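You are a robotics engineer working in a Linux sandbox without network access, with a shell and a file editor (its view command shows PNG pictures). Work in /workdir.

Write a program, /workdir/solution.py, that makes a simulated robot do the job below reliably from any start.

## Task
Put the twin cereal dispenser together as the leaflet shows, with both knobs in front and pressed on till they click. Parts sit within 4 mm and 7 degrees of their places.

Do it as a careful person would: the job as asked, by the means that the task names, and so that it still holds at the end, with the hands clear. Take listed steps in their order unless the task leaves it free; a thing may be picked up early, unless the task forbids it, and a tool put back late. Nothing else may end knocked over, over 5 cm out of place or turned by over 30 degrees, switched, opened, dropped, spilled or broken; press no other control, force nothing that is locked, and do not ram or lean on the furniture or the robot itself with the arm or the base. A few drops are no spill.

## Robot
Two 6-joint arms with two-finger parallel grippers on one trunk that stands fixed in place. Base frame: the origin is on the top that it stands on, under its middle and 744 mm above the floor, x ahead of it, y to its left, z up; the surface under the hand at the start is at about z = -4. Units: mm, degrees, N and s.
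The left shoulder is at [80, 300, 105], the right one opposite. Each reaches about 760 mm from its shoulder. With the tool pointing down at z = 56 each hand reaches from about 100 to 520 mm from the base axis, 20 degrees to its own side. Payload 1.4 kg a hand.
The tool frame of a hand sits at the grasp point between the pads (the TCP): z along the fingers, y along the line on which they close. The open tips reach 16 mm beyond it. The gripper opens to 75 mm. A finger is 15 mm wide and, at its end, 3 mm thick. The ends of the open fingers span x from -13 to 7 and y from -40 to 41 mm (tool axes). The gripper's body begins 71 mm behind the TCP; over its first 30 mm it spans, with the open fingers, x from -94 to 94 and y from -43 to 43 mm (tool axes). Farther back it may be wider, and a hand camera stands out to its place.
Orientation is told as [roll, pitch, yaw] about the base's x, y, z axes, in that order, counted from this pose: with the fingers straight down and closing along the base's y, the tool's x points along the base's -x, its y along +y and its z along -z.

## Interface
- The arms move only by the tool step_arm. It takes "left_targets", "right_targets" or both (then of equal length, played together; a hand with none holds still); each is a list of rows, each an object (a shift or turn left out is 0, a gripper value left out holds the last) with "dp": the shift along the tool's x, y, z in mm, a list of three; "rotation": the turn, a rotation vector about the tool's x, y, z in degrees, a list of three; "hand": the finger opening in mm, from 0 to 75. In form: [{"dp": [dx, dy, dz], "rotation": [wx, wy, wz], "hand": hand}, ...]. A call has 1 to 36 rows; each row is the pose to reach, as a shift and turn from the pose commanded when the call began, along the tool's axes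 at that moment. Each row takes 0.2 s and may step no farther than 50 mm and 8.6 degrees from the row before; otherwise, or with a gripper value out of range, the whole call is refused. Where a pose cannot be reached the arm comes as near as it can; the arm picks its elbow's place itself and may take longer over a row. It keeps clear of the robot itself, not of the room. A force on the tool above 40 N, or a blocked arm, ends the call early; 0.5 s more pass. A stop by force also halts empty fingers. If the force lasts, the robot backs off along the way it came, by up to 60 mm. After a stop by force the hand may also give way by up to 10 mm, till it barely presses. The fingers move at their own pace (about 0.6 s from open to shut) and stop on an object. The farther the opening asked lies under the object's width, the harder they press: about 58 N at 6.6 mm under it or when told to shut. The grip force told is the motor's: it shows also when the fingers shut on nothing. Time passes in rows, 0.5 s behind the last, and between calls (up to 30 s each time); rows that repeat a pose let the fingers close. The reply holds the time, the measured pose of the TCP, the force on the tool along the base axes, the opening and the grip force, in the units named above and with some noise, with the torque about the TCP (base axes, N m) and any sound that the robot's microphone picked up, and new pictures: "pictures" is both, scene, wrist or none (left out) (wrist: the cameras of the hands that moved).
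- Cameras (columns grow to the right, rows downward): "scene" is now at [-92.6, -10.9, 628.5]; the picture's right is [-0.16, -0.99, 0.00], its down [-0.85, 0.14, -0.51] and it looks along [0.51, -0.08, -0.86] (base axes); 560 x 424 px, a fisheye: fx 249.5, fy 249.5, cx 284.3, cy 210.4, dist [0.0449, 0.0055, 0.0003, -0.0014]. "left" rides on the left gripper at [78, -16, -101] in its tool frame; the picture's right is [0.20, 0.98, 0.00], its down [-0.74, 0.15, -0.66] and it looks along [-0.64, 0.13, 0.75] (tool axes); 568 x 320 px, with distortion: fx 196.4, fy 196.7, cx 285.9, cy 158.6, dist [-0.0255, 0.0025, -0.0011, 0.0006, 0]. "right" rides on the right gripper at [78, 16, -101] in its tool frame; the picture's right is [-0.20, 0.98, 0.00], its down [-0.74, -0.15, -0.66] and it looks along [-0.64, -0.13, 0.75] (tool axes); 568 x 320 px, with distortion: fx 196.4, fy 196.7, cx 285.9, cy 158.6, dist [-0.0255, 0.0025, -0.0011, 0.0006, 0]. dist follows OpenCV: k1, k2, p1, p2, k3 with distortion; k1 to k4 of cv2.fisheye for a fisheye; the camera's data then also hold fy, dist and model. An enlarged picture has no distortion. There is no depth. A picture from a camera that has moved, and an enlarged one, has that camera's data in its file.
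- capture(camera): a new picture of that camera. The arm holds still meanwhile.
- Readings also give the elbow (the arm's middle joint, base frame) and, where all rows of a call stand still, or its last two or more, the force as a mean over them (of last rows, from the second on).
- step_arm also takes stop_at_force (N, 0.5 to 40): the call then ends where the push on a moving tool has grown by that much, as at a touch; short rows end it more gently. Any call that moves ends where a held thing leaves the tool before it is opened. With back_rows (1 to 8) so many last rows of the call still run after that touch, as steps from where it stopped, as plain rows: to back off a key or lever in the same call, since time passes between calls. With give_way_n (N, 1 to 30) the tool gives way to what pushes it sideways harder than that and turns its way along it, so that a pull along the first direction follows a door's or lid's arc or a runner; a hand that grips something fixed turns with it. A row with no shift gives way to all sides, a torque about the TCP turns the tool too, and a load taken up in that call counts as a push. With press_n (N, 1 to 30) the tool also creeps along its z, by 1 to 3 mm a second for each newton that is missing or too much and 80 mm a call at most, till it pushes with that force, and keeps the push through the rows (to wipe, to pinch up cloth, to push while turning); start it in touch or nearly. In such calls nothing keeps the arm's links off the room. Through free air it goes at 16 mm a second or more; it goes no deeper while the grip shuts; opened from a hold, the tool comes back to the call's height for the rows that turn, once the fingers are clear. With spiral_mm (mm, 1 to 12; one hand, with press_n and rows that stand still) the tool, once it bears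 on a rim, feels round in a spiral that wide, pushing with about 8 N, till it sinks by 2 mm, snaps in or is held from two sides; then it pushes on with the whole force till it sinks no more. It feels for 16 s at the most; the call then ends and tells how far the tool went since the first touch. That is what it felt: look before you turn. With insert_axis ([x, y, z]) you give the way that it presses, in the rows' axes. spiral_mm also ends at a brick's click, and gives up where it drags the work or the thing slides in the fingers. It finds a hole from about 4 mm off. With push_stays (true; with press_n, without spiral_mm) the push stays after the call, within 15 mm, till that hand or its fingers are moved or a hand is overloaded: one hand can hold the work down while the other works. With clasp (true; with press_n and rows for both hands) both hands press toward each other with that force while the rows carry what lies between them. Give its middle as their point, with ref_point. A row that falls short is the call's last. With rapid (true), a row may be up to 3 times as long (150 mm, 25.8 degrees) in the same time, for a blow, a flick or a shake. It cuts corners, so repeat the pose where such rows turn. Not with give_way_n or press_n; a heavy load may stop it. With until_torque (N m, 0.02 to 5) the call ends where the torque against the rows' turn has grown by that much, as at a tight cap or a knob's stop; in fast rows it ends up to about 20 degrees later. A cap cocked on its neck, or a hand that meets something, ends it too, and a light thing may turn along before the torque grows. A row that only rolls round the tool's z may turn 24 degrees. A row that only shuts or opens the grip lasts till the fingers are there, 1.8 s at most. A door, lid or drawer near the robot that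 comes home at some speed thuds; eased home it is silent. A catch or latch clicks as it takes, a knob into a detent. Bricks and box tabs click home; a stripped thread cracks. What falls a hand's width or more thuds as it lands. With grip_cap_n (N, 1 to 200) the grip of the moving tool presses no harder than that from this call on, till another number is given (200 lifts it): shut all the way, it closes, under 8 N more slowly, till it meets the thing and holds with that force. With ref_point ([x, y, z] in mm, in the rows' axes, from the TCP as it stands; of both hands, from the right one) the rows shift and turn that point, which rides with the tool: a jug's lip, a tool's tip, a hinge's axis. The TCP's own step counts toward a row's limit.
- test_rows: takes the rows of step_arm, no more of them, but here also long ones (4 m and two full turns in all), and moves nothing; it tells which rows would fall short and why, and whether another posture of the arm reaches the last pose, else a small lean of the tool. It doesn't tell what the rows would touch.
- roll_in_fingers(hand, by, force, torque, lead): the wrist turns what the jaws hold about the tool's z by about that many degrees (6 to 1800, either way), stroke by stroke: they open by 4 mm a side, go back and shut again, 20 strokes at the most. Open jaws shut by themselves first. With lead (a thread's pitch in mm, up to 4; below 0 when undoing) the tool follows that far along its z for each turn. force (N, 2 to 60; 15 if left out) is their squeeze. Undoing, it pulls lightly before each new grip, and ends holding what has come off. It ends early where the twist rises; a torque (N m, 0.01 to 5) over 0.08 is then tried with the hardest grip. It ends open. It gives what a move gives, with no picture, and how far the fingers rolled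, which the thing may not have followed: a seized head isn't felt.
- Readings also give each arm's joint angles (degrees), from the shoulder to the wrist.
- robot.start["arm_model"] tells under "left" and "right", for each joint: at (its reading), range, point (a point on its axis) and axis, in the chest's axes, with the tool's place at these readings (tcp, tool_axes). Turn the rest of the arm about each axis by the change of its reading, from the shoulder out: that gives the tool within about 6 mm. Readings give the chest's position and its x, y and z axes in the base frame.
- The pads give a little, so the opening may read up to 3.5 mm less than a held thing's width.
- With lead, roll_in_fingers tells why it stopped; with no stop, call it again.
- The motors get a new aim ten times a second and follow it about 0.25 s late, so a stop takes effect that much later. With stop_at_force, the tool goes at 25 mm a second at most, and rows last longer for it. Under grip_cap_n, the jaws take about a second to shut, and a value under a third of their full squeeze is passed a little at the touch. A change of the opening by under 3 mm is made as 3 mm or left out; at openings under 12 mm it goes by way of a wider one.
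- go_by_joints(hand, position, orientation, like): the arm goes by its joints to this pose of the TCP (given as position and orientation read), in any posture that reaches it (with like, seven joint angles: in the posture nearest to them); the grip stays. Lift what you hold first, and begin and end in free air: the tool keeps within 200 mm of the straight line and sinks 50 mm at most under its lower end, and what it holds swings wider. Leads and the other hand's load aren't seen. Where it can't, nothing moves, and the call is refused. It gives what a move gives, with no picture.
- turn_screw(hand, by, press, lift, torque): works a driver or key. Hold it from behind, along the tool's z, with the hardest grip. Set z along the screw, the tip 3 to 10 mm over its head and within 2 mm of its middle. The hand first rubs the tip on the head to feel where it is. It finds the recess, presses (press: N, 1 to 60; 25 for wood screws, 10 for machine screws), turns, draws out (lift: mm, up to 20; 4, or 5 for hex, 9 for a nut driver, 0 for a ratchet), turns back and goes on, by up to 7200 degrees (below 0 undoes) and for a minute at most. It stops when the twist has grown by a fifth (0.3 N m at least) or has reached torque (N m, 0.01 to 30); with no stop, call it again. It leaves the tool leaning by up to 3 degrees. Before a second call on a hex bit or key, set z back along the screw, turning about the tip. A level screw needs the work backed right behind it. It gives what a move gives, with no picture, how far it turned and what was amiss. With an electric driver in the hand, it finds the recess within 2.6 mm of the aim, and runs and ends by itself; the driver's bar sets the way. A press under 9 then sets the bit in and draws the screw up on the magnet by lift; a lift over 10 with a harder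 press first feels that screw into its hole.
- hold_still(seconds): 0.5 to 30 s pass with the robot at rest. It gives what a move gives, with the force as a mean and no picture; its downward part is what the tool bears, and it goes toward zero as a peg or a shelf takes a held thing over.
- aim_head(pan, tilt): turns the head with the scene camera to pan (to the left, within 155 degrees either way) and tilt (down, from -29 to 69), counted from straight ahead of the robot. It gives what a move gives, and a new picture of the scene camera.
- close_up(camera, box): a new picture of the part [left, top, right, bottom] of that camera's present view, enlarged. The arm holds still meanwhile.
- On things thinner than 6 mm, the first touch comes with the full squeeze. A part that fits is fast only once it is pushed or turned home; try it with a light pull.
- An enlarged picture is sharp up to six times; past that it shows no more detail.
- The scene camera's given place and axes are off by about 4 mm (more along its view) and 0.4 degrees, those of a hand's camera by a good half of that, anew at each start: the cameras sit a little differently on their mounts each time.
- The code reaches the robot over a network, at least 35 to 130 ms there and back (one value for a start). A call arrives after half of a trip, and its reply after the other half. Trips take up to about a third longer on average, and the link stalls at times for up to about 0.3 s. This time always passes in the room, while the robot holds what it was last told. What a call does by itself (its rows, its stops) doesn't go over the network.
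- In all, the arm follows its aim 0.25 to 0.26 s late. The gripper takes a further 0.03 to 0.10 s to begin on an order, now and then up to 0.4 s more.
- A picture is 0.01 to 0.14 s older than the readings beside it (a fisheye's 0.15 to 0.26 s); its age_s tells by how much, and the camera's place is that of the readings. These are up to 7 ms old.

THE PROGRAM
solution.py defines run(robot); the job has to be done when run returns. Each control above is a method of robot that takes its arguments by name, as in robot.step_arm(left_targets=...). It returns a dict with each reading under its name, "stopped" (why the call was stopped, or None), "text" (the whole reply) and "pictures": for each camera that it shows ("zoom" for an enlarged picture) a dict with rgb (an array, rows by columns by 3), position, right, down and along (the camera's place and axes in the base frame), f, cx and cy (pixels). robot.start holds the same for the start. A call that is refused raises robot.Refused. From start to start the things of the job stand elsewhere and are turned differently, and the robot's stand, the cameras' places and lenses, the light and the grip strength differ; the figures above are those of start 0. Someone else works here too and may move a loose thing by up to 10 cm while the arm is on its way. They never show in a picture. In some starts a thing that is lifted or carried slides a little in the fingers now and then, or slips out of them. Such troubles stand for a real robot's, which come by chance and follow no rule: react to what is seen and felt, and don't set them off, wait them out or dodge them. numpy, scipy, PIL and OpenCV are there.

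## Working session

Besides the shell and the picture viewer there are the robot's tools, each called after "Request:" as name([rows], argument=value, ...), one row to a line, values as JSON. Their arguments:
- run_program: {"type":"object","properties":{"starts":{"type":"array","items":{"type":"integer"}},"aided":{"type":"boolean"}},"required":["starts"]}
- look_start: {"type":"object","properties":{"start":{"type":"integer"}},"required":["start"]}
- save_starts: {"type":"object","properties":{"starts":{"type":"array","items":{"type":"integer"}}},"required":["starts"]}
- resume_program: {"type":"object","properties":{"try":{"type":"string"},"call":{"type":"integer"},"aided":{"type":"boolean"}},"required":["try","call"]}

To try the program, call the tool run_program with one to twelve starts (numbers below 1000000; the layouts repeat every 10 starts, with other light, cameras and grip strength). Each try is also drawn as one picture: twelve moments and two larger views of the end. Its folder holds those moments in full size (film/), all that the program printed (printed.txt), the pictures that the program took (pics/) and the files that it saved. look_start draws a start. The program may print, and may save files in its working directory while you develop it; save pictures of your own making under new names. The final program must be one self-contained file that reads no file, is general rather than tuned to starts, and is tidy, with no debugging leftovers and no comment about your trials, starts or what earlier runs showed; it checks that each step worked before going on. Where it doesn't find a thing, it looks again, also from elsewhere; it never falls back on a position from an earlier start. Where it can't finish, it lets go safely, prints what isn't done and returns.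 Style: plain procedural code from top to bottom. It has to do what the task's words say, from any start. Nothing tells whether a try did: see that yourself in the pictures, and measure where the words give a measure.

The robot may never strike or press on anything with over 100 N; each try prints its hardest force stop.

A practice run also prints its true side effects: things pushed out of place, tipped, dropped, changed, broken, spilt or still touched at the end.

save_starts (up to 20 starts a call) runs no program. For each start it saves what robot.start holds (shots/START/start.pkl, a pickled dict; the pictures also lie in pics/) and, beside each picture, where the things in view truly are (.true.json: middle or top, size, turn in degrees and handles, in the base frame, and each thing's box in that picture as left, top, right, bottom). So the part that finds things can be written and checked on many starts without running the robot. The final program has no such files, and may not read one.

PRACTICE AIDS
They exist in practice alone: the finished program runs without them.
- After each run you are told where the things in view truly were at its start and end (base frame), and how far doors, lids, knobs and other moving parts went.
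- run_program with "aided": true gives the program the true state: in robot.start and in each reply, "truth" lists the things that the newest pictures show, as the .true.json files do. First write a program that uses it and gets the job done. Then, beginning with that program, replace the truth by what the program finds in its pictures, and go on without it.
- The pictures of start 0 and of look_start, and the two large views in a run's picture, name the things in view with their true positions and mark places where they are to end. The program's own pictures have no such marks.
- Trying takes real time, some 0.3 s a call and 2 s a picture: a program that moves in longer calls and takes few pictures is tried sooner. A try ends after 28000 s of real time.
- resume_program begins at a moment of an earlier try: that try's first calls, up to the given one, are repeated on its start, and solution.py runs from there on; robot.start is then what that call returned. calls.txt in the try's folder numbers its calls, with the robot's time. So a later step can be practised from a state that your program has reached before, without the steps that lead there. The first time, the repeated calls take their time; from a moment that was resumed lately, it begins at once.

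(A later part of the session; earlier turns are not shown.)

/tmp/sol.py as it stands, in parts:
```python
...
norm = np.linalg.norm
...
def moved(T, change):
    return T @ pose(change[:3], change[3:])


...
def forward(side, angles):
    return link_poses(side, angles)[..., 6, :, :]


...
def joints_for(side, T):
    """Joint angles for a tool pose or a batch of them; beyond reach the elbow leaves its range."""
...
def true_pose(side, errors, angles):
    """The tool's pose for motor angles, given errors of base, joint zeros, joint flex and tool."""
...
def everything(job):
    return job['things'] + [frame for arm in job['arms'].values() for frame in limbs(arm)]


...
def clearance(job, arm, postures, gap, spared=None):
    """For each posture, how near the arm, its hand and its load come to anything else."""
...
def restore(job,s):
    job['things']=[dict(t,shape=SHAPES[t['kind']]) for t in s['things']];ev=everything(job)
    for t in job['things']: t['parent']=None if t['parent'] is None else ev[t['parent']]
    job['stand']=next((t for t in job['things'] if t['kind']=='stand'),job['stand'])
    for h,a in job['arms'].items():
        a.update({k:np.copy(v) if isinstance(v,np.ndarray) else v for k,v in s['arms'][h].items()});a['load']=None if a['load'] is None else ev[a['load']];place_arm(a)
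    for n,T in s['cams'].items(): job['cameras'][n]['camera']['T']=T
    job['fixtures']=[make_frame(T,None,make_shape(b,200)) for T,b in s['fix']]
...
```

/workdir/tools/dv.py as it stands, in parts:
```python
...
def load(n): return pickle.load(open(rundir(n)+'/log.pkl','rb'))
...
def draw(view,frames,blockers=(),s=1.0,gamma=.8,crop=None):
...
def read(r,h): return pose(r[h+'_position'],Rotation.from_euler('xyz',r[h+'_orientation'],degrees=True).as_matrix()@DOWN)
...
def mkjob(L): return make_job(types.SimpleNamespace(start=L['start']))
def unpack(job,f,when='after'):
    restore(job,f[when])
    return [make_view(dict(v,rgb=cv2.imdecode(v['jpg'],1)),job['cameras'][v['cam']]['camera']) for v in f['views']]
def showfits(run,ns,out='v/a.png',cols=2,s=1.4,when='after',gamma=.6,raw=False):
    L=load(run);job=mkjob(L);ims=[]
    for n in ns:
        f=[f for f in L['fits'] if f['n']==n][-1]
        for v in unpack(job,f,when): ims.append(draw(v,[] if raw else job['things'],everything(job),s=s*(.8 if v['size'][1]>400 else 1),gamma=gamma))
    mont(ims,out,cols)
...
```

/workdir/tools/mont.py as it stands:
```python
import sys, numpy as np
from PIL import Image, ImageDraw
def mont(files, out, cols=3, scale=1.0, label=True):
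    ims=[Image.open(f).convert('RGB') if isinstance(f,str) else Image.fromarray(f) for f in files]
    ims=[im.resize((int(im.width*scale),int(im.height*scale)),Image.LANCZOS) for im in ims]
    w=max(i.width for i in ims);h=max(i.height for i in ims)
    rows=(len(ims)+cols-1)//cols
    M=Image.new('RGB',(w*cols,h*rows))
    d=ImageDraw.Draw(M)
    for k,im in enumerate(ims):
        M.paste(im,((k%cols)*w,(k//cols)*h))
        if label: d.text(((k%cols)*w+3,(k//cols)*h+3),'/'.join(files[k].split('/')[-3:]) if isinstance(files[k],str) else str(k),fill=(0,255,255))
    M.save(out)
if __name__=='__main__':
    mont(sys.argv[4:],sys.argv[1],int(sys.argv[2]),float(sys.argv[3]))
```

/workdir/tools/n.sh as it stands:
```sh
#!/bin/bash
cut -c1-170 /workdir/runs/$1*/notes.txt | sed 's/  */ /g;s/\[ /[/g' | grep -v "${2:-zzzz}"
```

Request:
run_program(starts=[210,211,212,213,214,215,216,217,218,219,229,239])

```text
start 210: the program ran to its end; ended at 989 s after 689 calls; force stops 0; side effects: none; picture: runs/024_start210/film.png
truly, at the start (base frame, mm): dispenser stand middle [381.0, 75.0, 50.0], turned -99.0 degrees; dispenser chute middle [241.0, 307.0, 24.0], turned -138.0 degrees; paddle wheel middle [259.0, 401.0, 14.0], turned -76.0 degrees; cereal hopper middle [442.0, 312.0, 68.0], turned -94.0 degrees; hopper lid middle [459.0, 490.0, 10.0], turned -101.0 degrees; dispenser chute middle [140.0, 16.0, 24.0], turned -61.0 degrees; paddle wheel middle [222.0, -106.0, 14.0], turned -116.0 degrees; cereal hopper middle [389.0, -148.0, 68.0], turned -110.0 degrees; hopper lid middle [394.0, -343.0, 10.0], turned -85.0 degrees; dispenser knob middle [306.0, 492.0, 10.0], turned -114.0 degrees; dispenser knob middle [233.0, -220.0, 10.0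], turned -130.0 degrees; oatmeal box middle [639.0, -340.0, 78.0], turned -102.0 degrees; oatmeal box middle [609.0, -487.0, 78.0], turned -102.0 degrees; cereal dispenser leaflet middle [694.0, 391.0, 126.0], turned -100.0 degrees
truly, at the end (base frame, mm): dispenser stand middle [382.0, 75.0, 50.0], turned -99.0 degrees; dispenser chute middle [384.0, 140.0, 119.0], turned -99.0 degrees; paddle wheel middle [378.0, 141.0, 133.0], turned -99.0 degrees; cereal hopper middle [384.0, 140.0, 217.0], turned -99.0 degrees; hopper lid middle [384.0, 140.0, 302.0], turned -99.0 degrees; dispenser chute middle [365.0, 13.0, 119.0], turned -99.0 degrees; paddle wheel middle [359.0, 15.0, 133.0], turned -99.0 degrees; cereal hopper middle [365.0, 13.0, 217.0], turned -99.0 degrees; hopper lid middle [365.0, 14.0, 302.0], turned -99.0 degrees; dispenser knob middle [339.0, 147.0, 133.0], turned -99.0 degrees; dispenser knob middle [319.0, 21.0, 133.0], turned -99.0 degrees

start 211: the program ran to its end; ended at 1112 s after 742 calls; force stops 0; side effects: none; picture: runs/024_start211/film.png
truly, at the start (base frame, mm): dispenser stand middle [370.0, 101.0, 51.0], turned -86.0 degrees; dispenser chute middle [172.0, 202.0, 25.0], turned -105.0 degrees; paddle wheel middle [248.0, 323.0, 15.0], turned -106.0 degrees; cereal hopper middle [398.0, 322.0, 69.0], turned -88.0 degrees; hopper lid middle [380.0, 520.0, 11.0], turned -95.0 degrees; dispenser chute middle [226.0, -50.0, 25.0], turned -79.0 degrees; paddle wheel middle [269.0, -184.0, 15.0], turned -116.0 degrees; cereal hopper middle [451.0, -122.0, 69.0], turned -84.0 degrees; hopper lid middle [517.0, -274.0, 11.0], turned -57.0 degrees; dispenser knob middle [128.0, 442.0, 11.0],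 turned -88.0 degrees; dispenser knob middle [393.0, -330.0, 11.0], turned -89.0 degrees; cereal dispenser leaflet middle [634.0, 403.0, 127.0], turned -87.0 degrees; oatmeal box middle [733.0, -233.0, 79.0], turned -88.0 degrees; oatmeal box middle [739.0, -383.0, 79.0], turned -88.0 degrees
truly, at the end (base frame, mm): dispenser stand middle [370.0, 101.0, 51.0], turned -86.0 degrees; dispenser chute middle [359.0, 165.0, 120.0], turned -86.0 degrees; paddle wheel middle [353.0, 164.0, 134.0], turned -87.0 degrees; cereal hopper middle [360.0, 165.0, 218.0], turned -86.0 degrees; hopper lid middle [360.0, 166.0, 303.0], turned -86.0 degrees; dispenser chute middle [367.0, 37.0, 120.0], turned -86.0 degrees; paddle wheel middle [361.0, 36.0, 134.0], turned -86.0 degrees; cereal hopper middle [368.0, 38.0, 218.0], turned -86.0 degrees; hopper lid middle [367.0, 37.0, 303.0], turned -86.0 degrees; dispenser knob middle [313.0, 162.0, 134.0], turned -87.0 degrees; dispenser knob middle [321.0, 34.0, 134.0], turned -86.0 degrees
Trying again: the left arm stopped: out of reach.
Trying again: the lid is not to be seen at its seat.
Trying again: the right arm stopped: stopped in row 7 (right hand): the held thing left the tool; the commanded pose is now the measured one.

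start 212: the program ran to its end; ended at 1104 s after 880 calls; force stops 0; side effects: none; picture: runs/024_start212/film.png
truly, at the start (base frame, mm): dispenser stand middle [383.0, 61.0, 55.0], turned -96.0 degrees; dispenser chute middle [233.0, 219.0, 29.0], turned -79.0 degrees; paddle wheel middle [359.0, 329.0, 19.0], turned -69.0 degrees; cereal hopper middle [528.0, 256.0, 73.0], turned -116.0 degrees; hopper lid middle [548.0, 442.0, 15.0], turned -130.0 degrees; dispenser chute middle [189.0, -77.0, 29.0], turned -110.0 degrees; paddle wheel middle [154.0, -149.0, 19.0], turned -103.0 degrees; cereal hopper middle [363.0, -174.0, 73.0], turned -115.0 degrees; hopper lid middle [314.0, -322.0, 15.0], turned -101.0 degrees; dispenser knob middle [350.0, 422.0, 15.0], turned -102.0 degrees; dispenser knob middle [114.0, -204.0, 15.0], turned -94.0 degrees; oatmeal box middle [637.0, -375.0, 83.0], turned -105.0 degrees; oatmeal box middle [598.0, -520.0, 83.0], turned -105.0 degrees; cereal dispenser leaflet middle [741.0, 307.0, 131.0], turned -102.0 degrees
truly, at the end (base frame, mm): dispenser stand middle [383.0, 61.0, 55.0], turned -96.0 degrees; dispenser chute middle [383.0, 126.0, 124.0], turned -96.0 degrees; paddle wheel middle [377.0, 126.0, 138.0], turned -97.0 degrees; cereal hopper middle [383.0, 125.0, 222.0], turned -97.0 degrees; hopper lid middle [383.0, 126.0, 307.0], turned -97.0 degrees; dispenser chute middle [369.0, -2.0, 124.0], turned -96.0 degrees; paddle wheel middle [363.0, 0.0, 138.0], turned -97.0 degrees; cereal hopper middle [369.0, -1.0, 222.0], turned -96.0 degrees; hopper lid middle [369.0, -1.0, 307.0], turned -96.0 degrees; dispenser knob middle [337.0, 131.0, 138.0], turned -97.0 degrees;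 dispenser knob middle [323.0, 4.0, 138.0], turned -97.0 degrees
Trying again: a knob is not where it was.
Trying again: the right arm stopped: stopped in row 7 (right hand): the held thing left the tool; the commanded pose is now the measured one.

start 213: the program ran to its end; ended at 964 s after 702 calls; force stops 0; side effects: none; picture: runs/024_start213/film.png
truly, at the start (base frame, mm): dispenser stand middle [412.0, 86.0, 56.0], turned -93.0 degrees; dispenser chute middle [219.0, 258.0, 30.0], turned -70.0 degrees; paddle wheel middle [206.0, 374.0, 20.0], turned -62.0 degrees; cereal hopper middle [428.0, 330.0, 74.0], turned -82.0 degrees; hopper lid middle [411.0, 514.0, 16.0], turned -100.0 degrees; dispenser chute middle [185.0, -42.0, 30.0], turned -92.0 degrees; paddle wheel middle [247.0, -131.0, 20.0], turned -61.0 degrees; cereal hopper middle [390.0, -141.0, 74.0], turned -97.0 degrees; hopper lid middle [440.0, -295.0, 16.0], turned -115.0 degrees; dispenser knob middle [315.0, 370.0, 15.0], turned -84.0 degrees; dispenser knob middle [319.0, -311.0, 15.0], turned -67.0 degrees; oatmeal box middle [704.0, -270.0, 84.0], turned -91.0 degrees; oatmeal box middle [702.0, -420.0, 84.0], turned -91.0 degrees; cereal dispenser leaflet middle [657.0, 467.0, 132.0], turned -94.0 degrees
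truly, at the end (base frame, mm): dispenser stand middle [412.0, 86.0, 56.0], turned -93.0 degrees; dispenser chute middle [408.0, 151.0, 125.0], turned -93.0 degrees; paddle wheel middle [402.0, 152.0, 139.0], turned -93.0 degrees; cereal hopper middle [408.0, 152.0, 223.0], turned -93.0 degrees; hopper lid middle [408.0, 152.0, 308.0], turned -94.0 degrees; dispenser chute middle [402.0, 24.0, 125.0], turned -93.0 degrees; paddle wheel middle [396.0, 24.0, 139.0], turned -93.0 degrees; cereal hopper middle [403.0, 24.0, 223.0], turned -93.0 degrees; hopper lid middle [403.0, 23.0, 308.0], turned -93.0 degrees; dispenser knob middle [362.0, 154.0, 139.0], turned -93.0 degrees; dispenser knob middle [356.0, 26.0, 139.0], turned -93.0 degrees

start 214: the program ran to its end; ended at 960 s after 656 calls; force stops 0; side effects: none; picture: runs/024_start214/film.png
truly, at the start (base frame, mm): dispenser stand middle [438.0, 32.0, 51.0], turned -91.0 degrees; dispenser chute middle [211.0, 148.0, 26.0], turned -128.0 degrees; paddle wheel middle [272.0, 330.0, 16.0], turned -118.0 degrees; cereal hopper middle [457.0, 271.0, 70.0], turned -114.0 degrees; hopper lid middle [463.0, 454.0, 11.0], turned -111.0 degrees; dispenser chute middle [222.0, -148.0, 26.0], turned -91.0 degrees; paddle wheel middle [314.0, -182.0, 16.0], turned -109.0 degrees; cereal hopper middle [494.0, -214.0, 70.0], turned -107.0 degrees; hopper lid middle [328.0, -330.0, 11.0], turned -102.0 degrees; dispenser knob middle [314.0, 418.0, 11.0], turned -123.0 degrees; dispenser knob middle [203.0, -323.0, 11.0], turned -82.0 degrees; oatmeal box middle [646.0, -375.0, 80.0], turned -102.0 degrees; oatmeal box middle [616.0, -522.0, 80.0], turned -102.0 degrees; cereal dispenser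 leaflet middle [678.0, 383.0, 127.0], turned -104.0 degrees
truly, at the end (base frame, mm): dispenser stand middle [438.0, 32.0, 51.0], turned -91.0 degrees; dispenser chute middle [432.0, 97.0, 121.0], turned -91.0 degrees; paddle wheel middle [425.0, 97.0, 135.0], turned -91.0 degrees; cereal hopper middle [432.0, 97.0, 219.0], turned -92.0 degrees; hopper lid middle [433.0, 97.0, 303.0], turned -91.0 degrees; dispenser chute middle [430.0, -31.0, 121.0], turned -91.0 degrees; paddle wheel middle [424.0, -30.0, 135.0], turned -91.0 degrees; cereal hopper middle [430.0, -31.0, 219.0], turned -90.0 degrees; hopper lid middle [430.0, -30.0, 303.0], turned -91.0 degrees; dispenser knob middle [385.0, 98.0, 135.0], turned -91.0 degrees; dispenser knob middle [384.0, -30.0, 135.0], turned -91.0 degrees
Trying again: the right arm stopped: stopped in row 11 (right hand): the held thing left the tool; the commanded pose is now the measured one.

start 215: the program ran to its end; ended at 1356 s after 1226 calls; force stops 1, the hardest at 47 N; side effects: none; picture: runs/024_start215/film.png
truly, at the start (base frame, mm): dispenser stand middle [399.0, 96.0, 53.0], turned -77.0 degrees; dispenser chute middle [170.0, 224.0, 27.0], turned -108.0 degrees; paddle wheel middle [203.0, 334.0, 17.0], turned -88.0 degrees; cereal hopper middle [390.0, 318.0, 71.0], turned -73.0 degrees; hopper lid middle [359.0, 466.0, 13.0], turned -59.0 degrees; dispenser chute middle [246.0, -1.0, 27.0], turned -104.0 degrees; paddle wheel middle [243.0, -167.0, 17.0], turned -64.0 degrees; cereal hopper middle [450.0, -134.0, 71.0], turned -77.0 degrees; hopper lid middle [529.0, -263.0, 13.0], turned -74.0 degrees; dispenser knob middle [182.0, 461.0, 12.0], turned -92.0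 degrees; dispenser knob middle [265.0, -244.0, 12.0], turned -79.0 degrees; cereal dispenser leaflet middle [580.0, 472.0, 129.0], turned -77.0 degrees; oatmeal box middle [763.0, -218.0, 81.0], turned -81.0 degrees; oatmeal box middle [787.0, -366.0, 81.0], turned -81.0 degrees
truly, at the end (base frame, mm): dispenser stand middle [399.0, 96.0, 53.0], turned -77.0 degrees; dispenser chute middle [377.0, 157.0, 122.0], turned -78.0 degrees; paddle wheel middle [371.0, 156.0, 136.0], turned -78.0 degrees; cereal hopper middle [377.0, 157.0, 220.0], turned -78.0 degrees; hopper lid middle [377.0, 157.0, 305.0], turned -78.0 degrees; dispenser chute middle [406.0, 33.0, 122.0], turned -77.0 degrees; paddle wheel middle [400.0, 32.0, 136.0], turned -78.0 degrees; cereal hopper middle [406.0, 33.0, 220.0], turned -77.0 degrees; hopper lid middle [406.0, 33.0, 305.0], turned -77.0 degrees; dispenser knob middle [331.0, 148.0, 136.0], turned -78.0 degrees; dispenser knob middle [361.0, 23.0, 136.0], turned -78.0 degrees
Trying again: a knob is not where it was.
Trying again: the right arm stopped: stopped in row 9 (right hand): the force on the tool passed its limit at 47 N (the readings are from after the stop); the commanded pose is now the measured one.

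start 216: the program ran to its end; ended at 989 s after 696 calls; force stops 0; side effects: none; picture: runs/024_start216/film.png
truly, at the start (base frame, mm): dispenser stand middle [410.0, 60.0, 48.0], turned -103.0 degrees; dispenser chute middle [289.0, 212.0, 23.0], turned -133.0 degrees; paddle wheel middle [229.0, 370.0, 12.0], turned -110.0 degrees; cereal hopper middle [465.0, 280.0, 67.0], turned -95.0 degrees; hopper lid middle [524.0, 464.0, 8.0], turned -108.0 degrees; dispenser chute middle [186.0, -85.0, 23.0], turned -55.0 degrees; paddle wheel middle [281.0, -162.0, 12.0], turned -124.0 degrees; cereal hopper middle [430.0, -169.0, 67.0], turned -110.0 degrees; hopper lid middle [339.0, -338.0, 8.0], turned -78.0 degrees; dispenser knob middle [381.0, 493.0, 8.0], turned -105.0 degrees; dispenser knob middle [173.0, -264.0, 8.0], turned -98.0 degrees; oatmeal box middle [668.0, -346.0, 77.0], turned -101.0 degrees; oatmeal box middle [639.0, -493.0, 77.0], turned -101.0 degrees; cereal dispenser leaflet middle [700.0, 330.0, 124.0], turned -103.0 degrees
truly, at the end (base frame, mm): dispenser stand middle [410.0, 60.0, 48.0], turned -103.0 degrees; dispenser chute middle [418.0, 125.0, 118.0], turned -103.0 degrees; paddle wheel middle [412.0, 126.0, 131.0], turned -103.0 degrees; cereal hopper middle [418.0, 125.0, 216.0], turned -103.0 degrees; hopper lid middle [419.0, 125.0, 300.0], turned -103.0 degrees; dispenser chute middle [388.0, -1.0, 118.0], turned -103.0 degrees; paddle wheel middle [382.0, 0.0, 131.0], turned -104.0 degrees; cereal hopper middle [388.0, -1.0, 216.0], turned -103.0 degrees; hopper lid middle [388.0, -1.0, 300.0], turned -103.0 degrees; dispenser knob middle [373.0, 135.0, 131.0], turned -103.0 degrees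; dispenser knob middle [343.0, 9.0, 131.0], turned -104.0 degrees

start 217: the program ran to its end; ended at 1068 s after 721 calls; force stops 0; side effects: none; picture: runs/024_start217/film.png
truly, at the start (base frame, mm): dispenser stand middle [382.0, 61.0, 52.0], turned -104.0 degrees; dispenser chute middle [201.0, 240.0, 27.0], turned -132.0 degrees; paddle wheel middle [318.0, 347.0, 17.0], turned -98.0 degrees; cereal hopper middle [446.0, 271.0, 71.0], turned -103.0 degrees; hopper lid middle [475.0, 455.0, 12.0], turned -111.0 degrees; dispenser chute middle [230.0, -123.0, 27.0], turned -50.0 degrees; paddle wheel middle [211.0, -215.0, 17.0], turned -84.0 degrees; cereal hopper middle [430.0, -174.0, 71.0], turned -109.0 degrees; hopper lid middle [394.0, -357.0, 12.0], turned -122.0 degrees; dispenser knob middle [368.0, 426.0, 12.0], turned -92.0 degrees; dispenser knob middle [224.0, -306.0, 12.0], turned -125.0 degrees; oatmeal box middle [666.0, -344.0, 81.0], turned -99.0 degrees; oatmeal box middle [643.0, -492.0, 81.0], turned -99.0 degrees
truly, at the end (base frame, mm): dispenser stand middle [382.0, 61.0, 52.0], turned -104.0 degrees; dispenser chute middle [391.0, 126.0, 122.0], turned -104.0 degrees; paddle wheel middle [385.0, 127.0, 136.0], turned -104.0 degrees; cereal hopper middle [392.0, 126.0, 220.0], turned -104.0 degrees; hopper lid middle [392.0, 127.0, 304.0], turned -104.0 degrees; dispenser chute middle [359.0, 1.0, 122.0], turned -104.0 degrees; paddle wheel middle [354.0, 3.0, 136.0], turned -104.0 degrees; cereal hopper middle [360.0, 1.0, 220.0], turned -104.0 degrees; hopper lid middle [359.0, 0.0, 304.0], turned -104.0 degrees; dispenser knob middle [346.0, 137.0, 136.0], turned -104.0 degrees; dispenser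 knob middle [315.0, 13.0, 136.0], turned -104.0 degrees
Trying again: a wheel is not where it was.

start 218: the program ran to its end; ended at 958 s after 690 calls; force stops 0; side effects: none; picture: runs/024_start218/film.png
truly, at the start (base frame, mm): dispenser stand middle [380.0, 36.0, 49.0], turned -100.0 degrees; dispenser chute middle [357.0, 251.0, 23.0], turned -123.0 degrees; paddle wheel middle [225.0, 333.0, 13.0], turned -94.0 degrees; cereal hopper middle [497.0, 258.0, 67.0], turned -111.0 degrees; hopper lid middle [533.0, 425.0, 9.0], turned -94.0 degrees; dispenser chute middle [323.0, -166.0, 23.0], turned -121.0 degrees; paddle wheel middle [138.0, -113.0, 13.0], turned -115.0 degrees; cereal hopper middle [463.0, -211.0, 67.0], turned -108.0 degrees; hopper lid middle [286.0, -360.0, 9.0], turned -132.0 degrees; dispenser knob middle [425.0, 466.0, 8.0], turned -68.0 degrees; dispenser knob middle [233.0, -224.0, 8.0], turned -77.0 degrees; oatmeal box middle [623.0, -393.0, 77.0], turned -105.0 degrees; oatmeal box middle [584.0, -538.0, 77.0], turned -105.0 degrees
truly, at the end (base frame, mm): dispenser stand middle [380.0, 36.0, 49.0], turned -100.0 degrees; dispenser chute middle [384.0, 101.0, 118.0], turned -100.0 degrees; paddle wheel middle [378.0, 102.0, 132.0], turned -101.0 degrees; cereal hopper middle [385.0, 101.0, 216.0], turned -101.0 degrees; hopper lid middle [384.0, 102.0, 301.0], turned -101.0 degrees; dispenser chute middle [361.0, -25.0, 118.0], turned -100.0 degrees; paddle wheel middle [356.0, -23.0, 132.0], turned -100.0 degrees; cereal hopper middle [362.0, -25.0, 216.0], turned -100.0 degrees; hopper lid middle [362.0, -25.0, 301.0], turned -100.0 degrees; dispenser knob middle [339.0, 110.0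, 132.0], turned -101.0 degrees; dispenser knob middle [316.0, -16.0, 132.0], turned -100.0 degrees

start 219: the program ran to its end; ended at 996 s after 734 calls; force stops 0; side effects: none; picture: runs/024_start219/film.png
truly, at the start (base frame, mm): dispenser stand middle [391.0, 188.0, 54.0], turned -86.0 degrees; dispenser chute middle [161.0, 310.0, 28.0], turned -84.0 degrees; paddle wheel middle [223.0, 415.0, 18.0], turned -69.0 degrees; cereal hopper middle [377.0, 408.0, 72.0], turned -78.0 degrees; hopper lid middle [364.0, 608.0, 14.0], turned -128.0 degrees; dispenser chute middle [127.0, 39.0, 28.0], turned -61.0 degrees; paddle wheel middle [192.0, -97.0, 18.0], turned -89.0 degrees; cereal hopper middle [387.0, -34.0, 72.0], turned -85.0 degrees; hopper lid middle [365.0, -169.0, 14.0], turned -91.0 degrees; dispenser knob middle [188.0, 527.0, 14.0], turned -56.0 degrees; dispenser knob middle [266.0, -185.0, 14.0], turned -67.0 degrees; oatmeal box middle [694.0, -302.0, 82.0], turned -87.0 degrees; oatmeal box middle [685.0, -152.0, 82.0], turned -87.0 degrees; cereal dispenser leaflet middle [589.0, 461.0, 130.0], turned -81.0 degrees
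truly, at the end (base frame, mm): dispenser stand middle [391.0, 188.0, 54.0], turned -86.0 degrees; dispenser chute middle [379.0, 252.0, 123.0], turned -86.0 degrees; paddle wheel middle [373.0, 252.0, 137.0], turned -86.0 degrees; cereal hopper middle [379.0, 252.0, 221.0], turned -86.0 degrees; hopper lid middle [379.0, 253.0, 306.0], turned -86.0 degrees; dispenser chute middle [387.0, 124.0, 123.0], turned -86.0 degrees; paddle wheel middle [381.0, 123.0, 137.0], turned -85.0 degrees; cereal hopper middle [388.0, 124.0, 221.0], turned -86.0 degrees; hopper lid middle [389.0, 124.0, 306.0], turned -86.0 degrees; dispenser knob middle [333.0, 249.0, 137.0], turned -86.0 degrees; dispenser knob middle [342.0, 120.0, 137.0], turned -85.0 degrees

start 229: the program ran to its end; ended at 1034 s after 951 calls; force stops 0; side effects: none; picture: runs/024_start229/film.png
truly, at the start (base frame, mm): dispenser stand middle [391.0, 188.0, 48.0], turned -86.0 degrees; dispenser chute middle [161.0, 310.0, 23.0], turned -84.0 degrees; paddle wheel middle [223.0, 415.0, 13.0], turned -69.0 degrees; cereal hopper middle [377.0, 408.0, 67.0], turned -78.0 degrees; hopper lid middle [364.0, 608.0, 8.0], turned -128.0 degrees; dispenser chute middle [127.0, 39.0, 23.0], turned -61.0 degrees; paddle wheel middle [192.0, -97.0, 13.0], turned -89.0 degrees; cereal hopper middle [387.0, -34.0, 67.0], turned -85.0 degrees; hopper lid middle [365.0, -169.0, 8.0], turned -91.0 degrees; dispenser knob middle [188.0, 527.0, 8.0], turned -56.0 degrees; dispenser knob middle [266.0, -185.0, 8.0], turned -67.0 degrees; oatmeal box middle [694.0, -302.0, 77.0], turned -87.0 degrees; oatmeal box middle [685.0, -152.0, 77.0], turned -87.0 degrees; cereal dispenser leaflet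 middle [589.0, 461.0, 124.0], turned -81.0 degrees
truly, at the end (base frame, mm): dispenser stand middle [391.0, 188.0, 48.0], turned -86.0 degrees; dispenser chute middle [379.0, 252.0, 118.0], turned -86.0 degrees; paddle wheel middle [373.0, 252.0, 132.0], turned -86.0 degrees; cereal hopper middle [379.0, 252.0, 216.0], turned -86.0 degrees; hopper lid middle [379.0, 253.0, 300.0], turned -86.0 degrees; dispenser chute middle [388.0, 124.0, 118.0], turned -86.0 degrees; paddle wheel middle [382.0, 124.0, 132.0], turned -86.0 degrees; cereal hopper middle [388.0, 125.0, 216.0], turned -86.0 degrees; hopper lid middle [389.0, 125.0, 300.0], turned -86.0 degrees; dispenser knob middle [333.0, 249.0, 132.0], turned -86.0 degrees; dispenser knob middle [342.0, 122.0, 132.0], turned -86.0 degrees

start 239: the simulator could not run this start; take another
```

```bash
cd /workdir && tools/n.sh 024_start215 'camfit\|best_fit' | grep -B22 -A16 'SETBACK.*force' | cut -c1-140; echo; tools/n.sh 024_start211 'camfit\|best_fit' | grep -B12 -A16 'SETBACK the lid' | cut -c1-140
```

```text
704 881s measure hopper True 0.57 d [0.2 0.2 -0. -0. 0. 0.1] l[-0.2 0.4 -0.2 -0. -0. 0. ] r[0. -0. -0.2 -0. -0. 0.1]
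704 881s line_up hopper [0.13 0.38 0.04 -0.2 -0.11 0.12]
704 881s CHECKPOINT lined
705 884s down hopper [-0.07 0.62 1.1 -0.64 -0.44 -0.09] [-1.1 -0.3 0.4]
708 884s measure hopper True 0.60 d [0.7 -0.1 -0.1 -0.1 -0.1 0.1] l[0.6 0. -0.5 0. -0. -0. ] r[-0.1 0. 0.3 -0.1 0. 0. ]
708 884s short 0.90
710 888s gap 15.50 16.00
714 890s measure stand True 0.52 d [0.2 0.1 0. 0. 0. -0. ] l[-0.1 0.3 -1.2 0. -0. -0.2] r[-0.1 -0.3 0.1 -0. -0. -0. ]
714 890s seated hopper [-0.15 -0.04 0.12 -0.08 -0.06 -0.36] 0.61 0.55
714 890s CHECKPOINT hopper
721 907s plan hopper right 12.72 50.00 [450. -140.] [409. 27. 149.]
723 912s measure hopper True 0.73 d [0.3 0. 0. 0. 0. -0.5] r[-1. 1.3 -0.7 -0.1 -0.2 0.1]
724 915s glide 1 [-0.62 1.29 -0.64] sag [-0.06 -0.07 -0.32 -0.08 0.04 0.03]
725 915s measure hopper True 0.73 d [-0.3 -0.1 0. 0. 0. 0. ] r[-0. 1.2 0. -0.1 -0.1 -0.1]
726 918s glide 1 [0.65 -0.67 0.48] sag [-0.03 -0.13 -0.18 -0.13 -0.15 0.04]
727 918s measure hopper True 0.67 d [1.3 1.1 0. 0. 0. 1.1] r[0. 0.6 -0.2 0. 0.1 -0.1]
728 920s glide 1 [0.01 -0.48 -1.12] sag [0.06 -0.07 -0.54 0.29 -0.06 0.08]
729 920s measure hopper True 0.64 d [0.4 0.8 0. 0. 0. 1. ] r[-0.1 -1.7 0.1 0.2 -0. 0.1]
730 923s glide 1 [-0.36 0.41 -0.68] sag [0.01 -0.14 -0.53 0.2 0.01 0.21]
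731 924s gap 0 2.70
733 926s measure hopper True 0.79 d [-1.2 2.1 -3.6 0.7 -1.9 -0.1] r[1. 0.3 0.4 0. 0.1 -0.1]
736 942s REPLY step_arm stopped in row 9 (right hand): the force on the tool passed its limit at 47 N (the readings are from after the stop)
736 942s SETBACK the right arm stopped: stopped in row 9 (right hand): the force on the tool passed its limit at 47 N (the readings are from
759 960s measure hopper False 0.28 d [0. 0. 0. 0. 0. 0.]
761 965s glide 2 [0.38 -0.16 -0.76] sag [-0.07 -0.02 -0.78 -1.5 -0.4 0.41]
764 969s gap 15.50 16.00
765 972s CHECKPOINT hopper
999 976s plan hopper right -14.23 127.50 [387. -367.] [282. -123. 55.]
1002 1020s measure hopper True 0.40 d [0. 0.3 -1. 0.8 -0. -0. ] r[0.6 0.5 -0.2 -0.7 -0.1 0.1]
1004 1026s glide 2 [0.46 -1.23 -0.79] sag [0.02 -0.39 -0.23 0.04 -0.05 0.1 ]
1005 1026s measure hopper True 0.47 d [0. -0.5 0.1 -0.7 0. 0. ] r[-0.4 -0.5 0.5 -0. 0.2 0.1]
1007 1032s glide 2 [-0.66 -0.19 -1.06] sag [-0.06 -0.27 -0.24 -0.03 -0.08 -0.05]
1008 1032s measure hopper True 0.51 d [0. -0.3 -0.1 -0.1 0. 0. ] r[0.1 -0.4 -0.1 -0.1 0.1 -0.1]
1009 1034s gap 0 66.70
1011 1036s measure hopper True 0.56 d [-0.1 -0.1 -0.3 -0.5 -0.1 -0.1] r[0.7 -0. 0.3 0.1 0. -0.1]
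1014 1048s measure hopper True 0.47 d [-0.2 -0. -0.5 0.1 0.2 0.1] r[-2. 0.3 1.6 -0.3 -0.6 0.3]
1016 1053s glide 2 [-0.48 0.84 0.19] sag [0.07 -0.6 -0.2 0.61 1.95 -0.09]
1019 1057s gap 76.80 74.90
1020 1059s CHECKPOINT hopper

637 917s glide 1 [-1.39 0.44 -1.26] sag [-0.06 0.08 -0.31 0.31 -0.06 -0. ]
638 917s measure lid True 0.43 d [6.4 4.5 0. 0. 0. 5.1] r[1.2 -1.1 -2.6 0.4 0.1 0.1]
639 921s glide 1 [-0.44 0.48 0.43] sag [-0.06 0.18 -0.45 0.41 0.07 -0.23]
640 921s measure lid True 0.44 d [8.1 4.2 0. 0. 0. 2.9] r[2.6 -0.7 -2.7 0.2 0.2 0.3]
641 924s glide 1 [-0.21 -0.48 -0.7 ] sag [0. 0.27 -0.77 0.73 0.1 -0.16]
642 924s measure lid True 0.45 d [-3.3 1.3 0. 0. 0. -3.7] r[-1.3 0. 2.5 -0.4 -0.7 0.3]
644 928s glide 2 [-0.37 -0.68 0.84] sag [-0.04 0.04 -0.4 0.47 -0.1 -0.13]
645 930s gap 0 23.00
647 932s measure lid True 0.47 d [1.4 -0.6 1.1 0.3 -0.5 1.4] r[-0.9 1. -0.2 0.1 -0.1 -0.2]
650 951s watching True [-19. -25. 83. 71. 28. 21.]
653 951s measure lid False 0.29 d [0. 0. 0. 0. 0. 0.]
653 951s measure lid False 0.27 d [0. 0. 0. 0. 0. 0.]
653 951s SETBACK the lid is not to be seen at its seat
666 972s measure lid True 0.46 d [-0.6 -1.3 2.8 -0.5 -2.7 -1.4] r[6.2 3.1 0.4 -0.6 0.4 -0.3]
667 974s glide 1 [1.04 0.38 0.67] sag [-0.02 -0.39 -0.41 -0.41 -0.02 -0.09]
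670 979s gap 37.60 37.10
671 981s CHECKPOINT lid
678 992s plan lid right 12.39 52.50 [437. -187.] [375. 35. 293.]
680 1002s measure lid True 0.61 d [-0.8 -1. 0. 0. 0. -0.2] r[0.6 -1.2 1. -0. -0.3 0.5]
681 1005s glide 1 [-1.6 -0.91 -1.8 ] sag [0.02 0.14 -0.65 0.32 0.16 -0.06]
682 1005s measure lid True 0.65 d [-0. -0.6 0. 0. 0. 0.1] r[0.4 -0. 0. -0.1 0. -0.1]
684 1011s glide 2 [-1.16 -0.47 -0.67] sag [-0.04 -0.13 -0.39 0.14 -0.14 0. ]
685 1011s measure lid True 0.69 d [-0.5 -0.8 0. 0. 0. 0.1] r[0.4 -1.2 -0.1 0. -0. -0. ]
686 1013s gap 0 24.50
688 1015s measure lid True 0.74 d [1.5 -0.4 0.3 -0.1 -0.6 -0.2] r[-0.5 0.8 0.5 0. -0.1 -0.1]
689 1018s REPLY step_arm stopped in row 7 (right hand): the held thing left the tool; the commanded pose is now the measured one {}
689 1018s SETBACK the right arm stopped: stopped in row 7 (right hand): the held thing left the tool; the commanded pose is now the measured
691 1022s gap 12.00 11.90
692 1024s CHECKPOINT lid
```

```bash
cd /workdir && tools/n.sh 024_start211 'camfit' | awk '$1>=624 && $1<=637' | cut -c1-140; cat > /tmp/q.py <<'E'
exec(open('/workdir/tools/dv.py').read())
L=load((24,215));lg={e[0]:e for e in L['log']};job=mkjob(L)
f=[f for f in L['fits'] if f['n']==733][-1];restore(job,f['after']);arm=job['arms']['right']
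for n in (734,735,736,737,738):
    e=lg[n];print(n,e[1],e[3].get('time'),e[3].get('right_position'),e[3].get('right_joint angles'),e[3].get('right_wrist_force'),e[3].get('right_finger_gap'))
    if e[1]=='step_arm' and 'right_targets' in e[2]:
        Q=joints_for('right',np.array([moved(forward('right',e[4]['right']['command']),np.r_[r['dp'],r['rotation']]) for r in e[2]['right_targets']]))
        P=joints_for('right',true_pose('right',arm['errors'],Q));c=clearance(job,arm,P,3)
        for q,p,cc in list(zip(Q,P,c))[::3]: print('   ',q.round(),forward('right',p)[:3,3].round(),round(cc))
print(lg[736][3]['stopped'],lg[736][3].get('heard'))
showfits((24,215),[733,759],s=.9)
showfits((24,211),[634,636,638,640],'v/b.png',s=.9)
E
python3 /tmp/q.py | sed 's/\.00//g;s/  */ /g'
```

```text
625 889s gap 37.60 37.40
629 892s measure stand True 0.53 d [-0.2 -0.2 0. 0. 0. 0.1] l[-0.1 -0.3 0.8 0.1 -0.2 -0.1] r[0.1 -0.1 -0. 0. 0. -0. ]
629 892s seated lid [0.68 0.53 0.11 0.05 0.25 0.17] 0.71 0.65
629 892s CHECKPOINT lid
632 905s best_fit lid 0.50 [523. -279. 0.] 33 [0. 0. 1.]
633 905s best_fit stand 0.42 [379. 97. 0.] 3 [0. 0. 1.]
633 905s plan lid right 11.42 52.50 [523. -279.] [375. 35. 293.]
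636 914s measure lid True 0.39 d [4.1 -5.5 0. 0. 0. -0.4] r[-5.1 -5.2 -7.7 1.4 -0.5 -1.2]
637 917s glide 1 [-1.39 0.44 -1.26] sag [-0.06 0.08 -0.31 0.31 -0.06 -0. ]
734 step_arm 933.2 [463.6, -82.2, 339.8] [31.6, 15.2, 0.0, 50.9, 59.6, 102.9, 14.7] [-1.8, -1.1, -3.4] 2.7
 [ 17 1 104 26 2 -1] [ 467 -186 181] 32
 [ 19 2 98 30 3 2] [ 473 -173 206] 32
 [ 21 2 91 33 5 5] [ 477 -158 246] 28
 [ 22 2 84 36 6 8] [ 476 -145 287] 32
 [ 24 3 77 39 8 11] [ 472 -133 327] 32
 [ 26 3 70 42 9 15] [ 463 -123 366] 32
 [ 28 7 64 47 10 15] [ 464 -110 366] 32
 [ 30 10 57 52 11 15] [464 -98 364] 32
 [ 31 14 51 57 13 16] [463 -86 362] 32
735 step_arm 939.3 [448.3, -27.2, 293.3] [40.2, 38.4, 0.0, 17.2, 84.1, 109.1, 17.2] [-2.9, -3.6, 8.1] 2.7
 [ 32 17 47 60 13 16] [461 -79 359] 32
 [ 34 21 40 65 15 16] [458 -68 355] 32
 [ 35 24 36 69 16 16] [455 -60 351] 32
 [ 36 26 32 71 16 17] [453 -55 348] 32
 [ 37 28 29 74 17 17] [450 -50 345] 32
 [ 38 30 25 77 17 17] [447 -45 341] 30
 [ 39 33 20 80 18 17] [444 -41 338] 24
 [ 40 36 15 84 19 17] [441 -37 324] 16
 [ 40 42 14 87 19 17] [444 -30 282] -4
736 step_arm 941.6 [495.4, -5.7, 279.5] [39.4, 41.8, 0.0, 19.8, 72.1, 111.7, 18.1] [-2.1, -3.5, 4.1] 2.7
 [ 41 47 14 88 19 18] [452 -21 240] -6
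 [ 41 55 14 88 19 18] [461 -11 171] -3
 [ 41 64 14 88 20 18] [463 -7 98] -56
 [ 41 72 14 88 20 18] [457 -10 25] -126
 [ 42 81 14 88 20 18] [442 -21 -48] -191
 [ 42 90 14 88 20 18] [ 419 -40 -118] -250
 [ 42 99 14 88 20 18] [ 388 -65 -182] -304
 [ 42 109 14 88 20 17] [ 348 -99 -241] -355
 [ 42 118 14 88 20 17] [ 302 -139 -292] -393
737 hold_still 944.1 [495.2, -5.9, 280.5] [39.4, 42.2, 0.0, 18.8, 72.6, 111.7, 18.1] [-1.0, -3.1, 3.5] 2.7
738 close_up None None None None None
stopped in row 9 (right hand): the force on the tool passed its limit at 47 N (the readings are from after the stop); the commanded pose is now the measured one NoneTraceback (most recent call last):
  File "/tmp/q.py", line 12, in <module>
    showfits((24,211),[634,636,638,640],'v/b.png',s=.9)
    ~~~~~~~~^^^^^^^^^^^^^^^^^^^^^^^^^^^^^^^^^^^^^^^^^^^
  File "<string>", line 43, in showfits
IndexError: list index out of range
```

```bash
cd /workdir && cat > /tmp/q.py <<'E'
exec(open('/workdir/tools/dv.py').read())
L=load((24,211));job=mkjob(L);ims=[]
for n,when in ((636,'before'),(636,'after'),(638,'after'),(640,'after')):
    f=[f for f in L['fits'] if f['n']==n][-1]
    for v in unpack(job,f,when): ims.append(draw(v,job['things'],everything(job),s=.9*(.75 if v['size'][1]>400 else 1),gamma=.6))
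mont(ims,'v/b.png',2)
E
python3 /tmp/q.py; tools/n.sh 024_start211 'camfit' | grep ' r\[' | awk '$1<640' | sed 's/ d \[[^]]*\]//;s/ l\[[^]]*\]//' | awk 'NR<8||NR%4==0' | cut -c1-100
```

```text
54 98s measure stand True 0.53 r[-1.7 -7.4 -3.4 1.5 0.2 -2. ]
54 98s measure stand True 0.53 r[0. -0. -0. -0. -0. -0.]
58 109s measure stand True 0.59 r[4. 0.1 -0.9 -0. 0.2 -0.9]
58 109s measure stand True 0.59 r[0. -0. 0. -0. -0. -0.]
172 197s measure chute True 0.57 r[0.8 -1.4 -1.2 -0. 0. 0.1]
176 200s measure chute True 0.61 r[-0.1 -0.1 -0. -0. 0. 0. ]
184 211s measure chute True 0.58 r[-0.1 -0. 0.1 -0. 0. 0. ]
188 216s measure chute True 0.58 r[0. -0.1 0. -0. 0. -0. ]
234 283s measure chute True 0.55 r[0. 0. -0. 0. 0. 0.]
281 347s measure wheel True 0.59 r[-0.2 -0.3 -0.1 0. -0.1 0. ]
327 420s measure wheel True 0.64 r[-1.9 -1.5 -2.9 0.7 -0.4 0.4]
346 440s measure stand True 0.68 r[0. -0. 0. 0. -0. -0.]
427 561s measure knob True 0.44 r[-0. -0. -0. -0. -0. -0.]
457 607s measure knob True 0.53 r[0.6 0.7 0. -0.1 0.2 -0.2]
477 645s measure knob True 0.44 r[-0.2 0.1 0. 0. -0. 0. ]
525 722s measure hopper True 0.60 r[0.1 -0.3 -0.1 0.1 0. 0. ]
548 756s measure hopper True 0.77 r[-1.7 3.2 -0.9 -0.7 -0.1 0. ]
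559 773s measure hopper True 0.78 r[1. -0.6 0.9 0.1 0.1 -0.1]
580 808s measure hopper True 0.63 r[-0.2 -0.3 -0.3 -0.1 -0.1 0.1]
619 882s measure lid True 0.63 r[-0. 0.1 -0.1 -0. 0. 0. ]
638 917s measure lid True 0.43 r[1.2 -1.1 -2.6 0.4 0.1 0.1]
```

View /workdir/v/b.png

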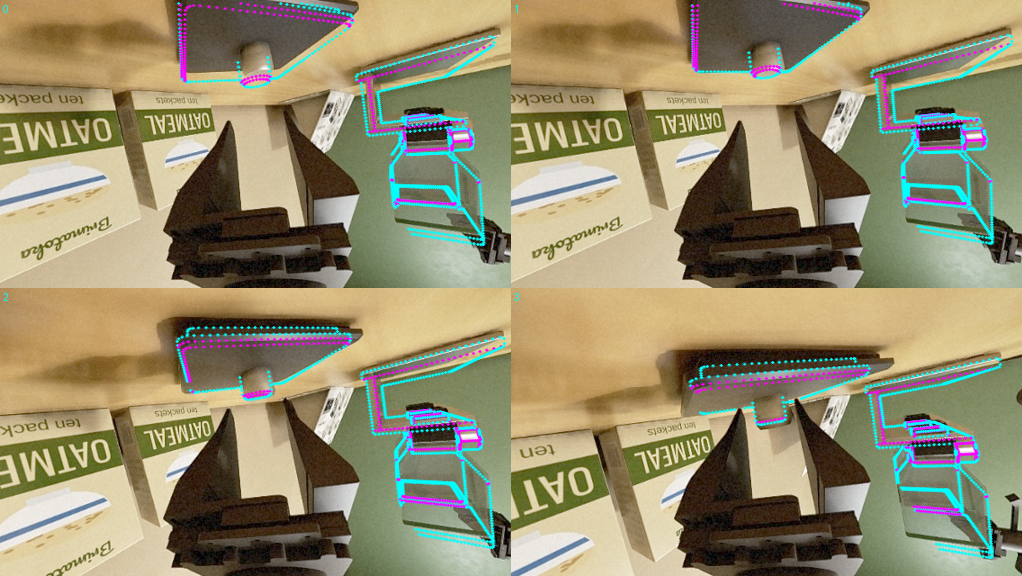

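```bash
cd /workdir && cat > /tmp/q.py <<'E'
import glob,re,collections,numpy as np
np.set_printoptions(precision=2,suppress=True,linewidth=200)
C=collections.defaultdict(list)
for d in sorted(glob.glob('runs/02[134]*/notes.txt')):
    k=None
    for l in open(d):
        if ' plan ' in l: k=0
        elif ' gap ' in l: k=None
        elif ' measure ' in l and k is not None:
            w=l.split();b=[np.array(x.split(),float) for x in re.findall(r'\[([^]]*)\]',l)]
            C[w[3],min(k,2)].append((float(w[5]),np.linalg.norm(b[0][:3]),np.linalg.norm(b[1][:3]) if len(b)>1 else 0,w[4]=='True',int(d[14:17]),int(w[0])));k+=1
for key in sorted(C):
    A=np.array(C[key]);T=A[A[:,3]>0]
    print(key,len(T),'share',np.sort(T[:,0])[:7],np.median(T[:,0]),'thing',np.sort(T[:,1])[-4:].round(1),'hand',np.sort(T[:,2])[-5:].round(1),'rej',A[A[:,3]==0,0])
E
python3 /tmp/q.py | sed 's/  */ /g'
```

```text
('chute', 0) 80 share [0.43 0.44 0.44 0.46 0.47 0.47 0.49] 0.55 thing [2. 2.1 2.1 3.9] hand [5.3 5.4 5.4 5.8 8.1] rej [0.19 0.05 0.1 ]
('chute', 1) 80 share [0.49 0.51 0.53 0.53 0.53 0.54 0.54] 0.6 thing [1.4 1.6 2.1 2.1] hand [2.4 2.4 2.8 2.9 3.3] rej []
('chute', 2) 81 share [0.47 0.51 0.51 0.51 0.52 0.53 0.53] 0.59 thing [1.7 2.1 2.6 4.5] hand [1.4 1.4 2. 2.2 2.3] rej []
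('hopper', 0) 55 share [0.4 0.56 0.62 0.68 0.7 0.71 0.73] 0.77 thing [1.9 2.5 5.3 5.3] hand [ 7.3 7.3 7.8 8.6 10.3] rej []
('hopper', 1) 55 share [0.47 0.59 0.62 0.67 0.67 0.69 0.7 ] 0.77 thing [1.3 1.7 2.7 4.8] hand [3.6 3.7 4. 4. 4.1] rej []
('hopper', 2) 78 share [0.51 0.55 0.55 0.55 0.55 0.6 0.62] 0.74 thing [2.6 2.8 3.6 4.6] hand [1.5 1.5 1.6 1.7 3. ] rej []
('knob', 0) 77 share [0.24 0.27 0.36 0.36 0.37 0.38 0.38] 0.46 thing [3.4 3.4 4. 5.5] hand [5.7 5.9 6. 6.1 6.2] rej [0.17 0.17 0.16 0.08 0.17 0.2 0.09 0.09]
('knob', 1) 75 share [0.3 0.44 0.45 0.45 0.46 0.46 0.46] 0.52 thing [2.1 2.3 2.6 3.2] hand [2.5 2.5 2.7 2.7 2.8] rej [0.22]
('knob', 2) 71 share [0.47 0.47 0.48 0.48 0.48 0.48 0.48] 0.52 thing [1.8 1.9 2.3 2.4] hand [1.1 1.2 1.7 2.1 2.1] rej [0.21]
('lid', 0) 60 share [0.39 0.55 0.56 0.57 0.58 0.59 0.6 ] 0.66 thing [4. 4.4 6.2 6.9] hand [ 6.4 6.6 6.9 7.8 10.6] rej [0.1]
('lid', 1) 60 share [0.43 0.52 0.56 0.57 0.58 0.58 0.58] 0.64 thing [2. 2. 2.1 7.8] hand [2.1 2.5 2.9 3.1 3.1] rej []
('lid', 2) 62 share [0.44 0.45 0.54 0.55 0.57 0.57 0.57] 0.665 thing [1.6 1.8 3.5 9.1] hand [1.4 1.4 1.7 2.8 3.8] rej []
('wheel', 0) 59 share [0.56 0.56 0.58 0.58 0.58 0.59 0.59] 0.65 thing [1.8 2.1 2.5 3.2] hand [7.5 7.8 8. 8. 9. ] rej []
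('wheel', 1) 59 share [0.61 0.61 0.62 0.62 0.62 0.63 0.63] 0.72 thing [1. 1.2 1.3 1.6] hand [2.8 2.9 2.9 3.7 3.9] rej []
('wheel', 2) 65 share [0.56 0.56 0.57 0.58 0.61 0.62 0.64] 0.71 thing [ 5.6 6.1 6.9 11.9] hand [1.1 1.1 1.2 1.3 1.5] rej [0.18 0.16]
```

```bash
cd /workdir && for r in 023_start205 024_start217; do tools/n.sh $r 'camfit\|best_fit' | grep -B9 'SETBACK a wheel' | cut -c1-140; done; grep -H 'measure wheel True' runs/02[134]*/notes.txt | sed 's/  */ /g;s/\[ /[/g' | awk '{x=substr($8,2)+0;y=$9+0;if(x*x+y*y>20)print}' | cut -c6-130
```

```text
244 292s seated chute [0.72 0.58 -0.13 0.14 0.02 0.11] 0.63 0.57
244 292s CHECKPOINT wheel
344 311s plan wheel right 6.50 2.50 [211. 336.] [256. 30. 20.]
348 332s measure wheel True 0.56 d [-0.3 0.1 -0.2 -0. 0. 0. ] r[0.2 2.5 -1.1 0.2 0.4 -0.3]
349 335s glide 1 [-0.96 1.11 -0.69] sag [0.06 -0.01 0.36 -0.26 0.1 0.25]
350 335s measure wheel True 0.62 d [0.2 0.2 -0.4 0. -0.1 -0. ] r[-3.6 -0. -0.9 -0. -0.4 0.2]
354 347s glide 4 [-0.77 0.41 1.05] sag [-0.12 0.72 0.25 0.82 0.1 -0.14]
355 347s measure wheel False 0.18 d [0. 0. 0. 0. 0. 0.]
356 348s gap 42 42.10
357 350s SETBACK a wheel is not where it was
255 304s seated chute [-1.15 0.31 0.65 0.16 0.3 -0.11] 0.71 0.65
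255 304s CHECKPOINT wheel
268 322s plan wheel left 10.55 27.50 [227. -218.] [365. -2. 140.]
272 336s measure wheel True 0.67 d [-0.5 -0.1 -0.1 0. 0.1 -0.1] l[6.1 3. 2.6 0. 0.5 0.5]
273 339s glide 1 [1.41 -0.52 -0.29] sag [0.03 0.01 0.09 0.19 0.06 -0. ]
274 339s measure wheel True 0.74 d [-0.2 0.1 0.1 0. -0.1 0.1] l[-0.2 -0.1 -0.2 0. -0.1 -0. ]
278 352s glide 4 [0.61 -0.37 1.46] sag [0.04 0.33 0.26 0.8 -0.19 0.19]
279 352s measure wheel False 0.16 d [0. 0. 0. 0. 0. 0.]
280 354s gap 42 42.10
281 356s SETBACK a wheel is not where it was
023_start207/notes.txt:274 331s measure wheel True 0.71 d [5.9 0.8 1.3 0. 6.4 -3.7] l[0.1 -0.2 0.1 0.1 -0.1 -0.2]
024_start217/notes.txt:310 393s measure wheel True 0.64 d [1.6 -5.9 -10.2 0. 1.2 -0.7] l[-0.2 0.3 -0.5 0. -0. -0.1]
```

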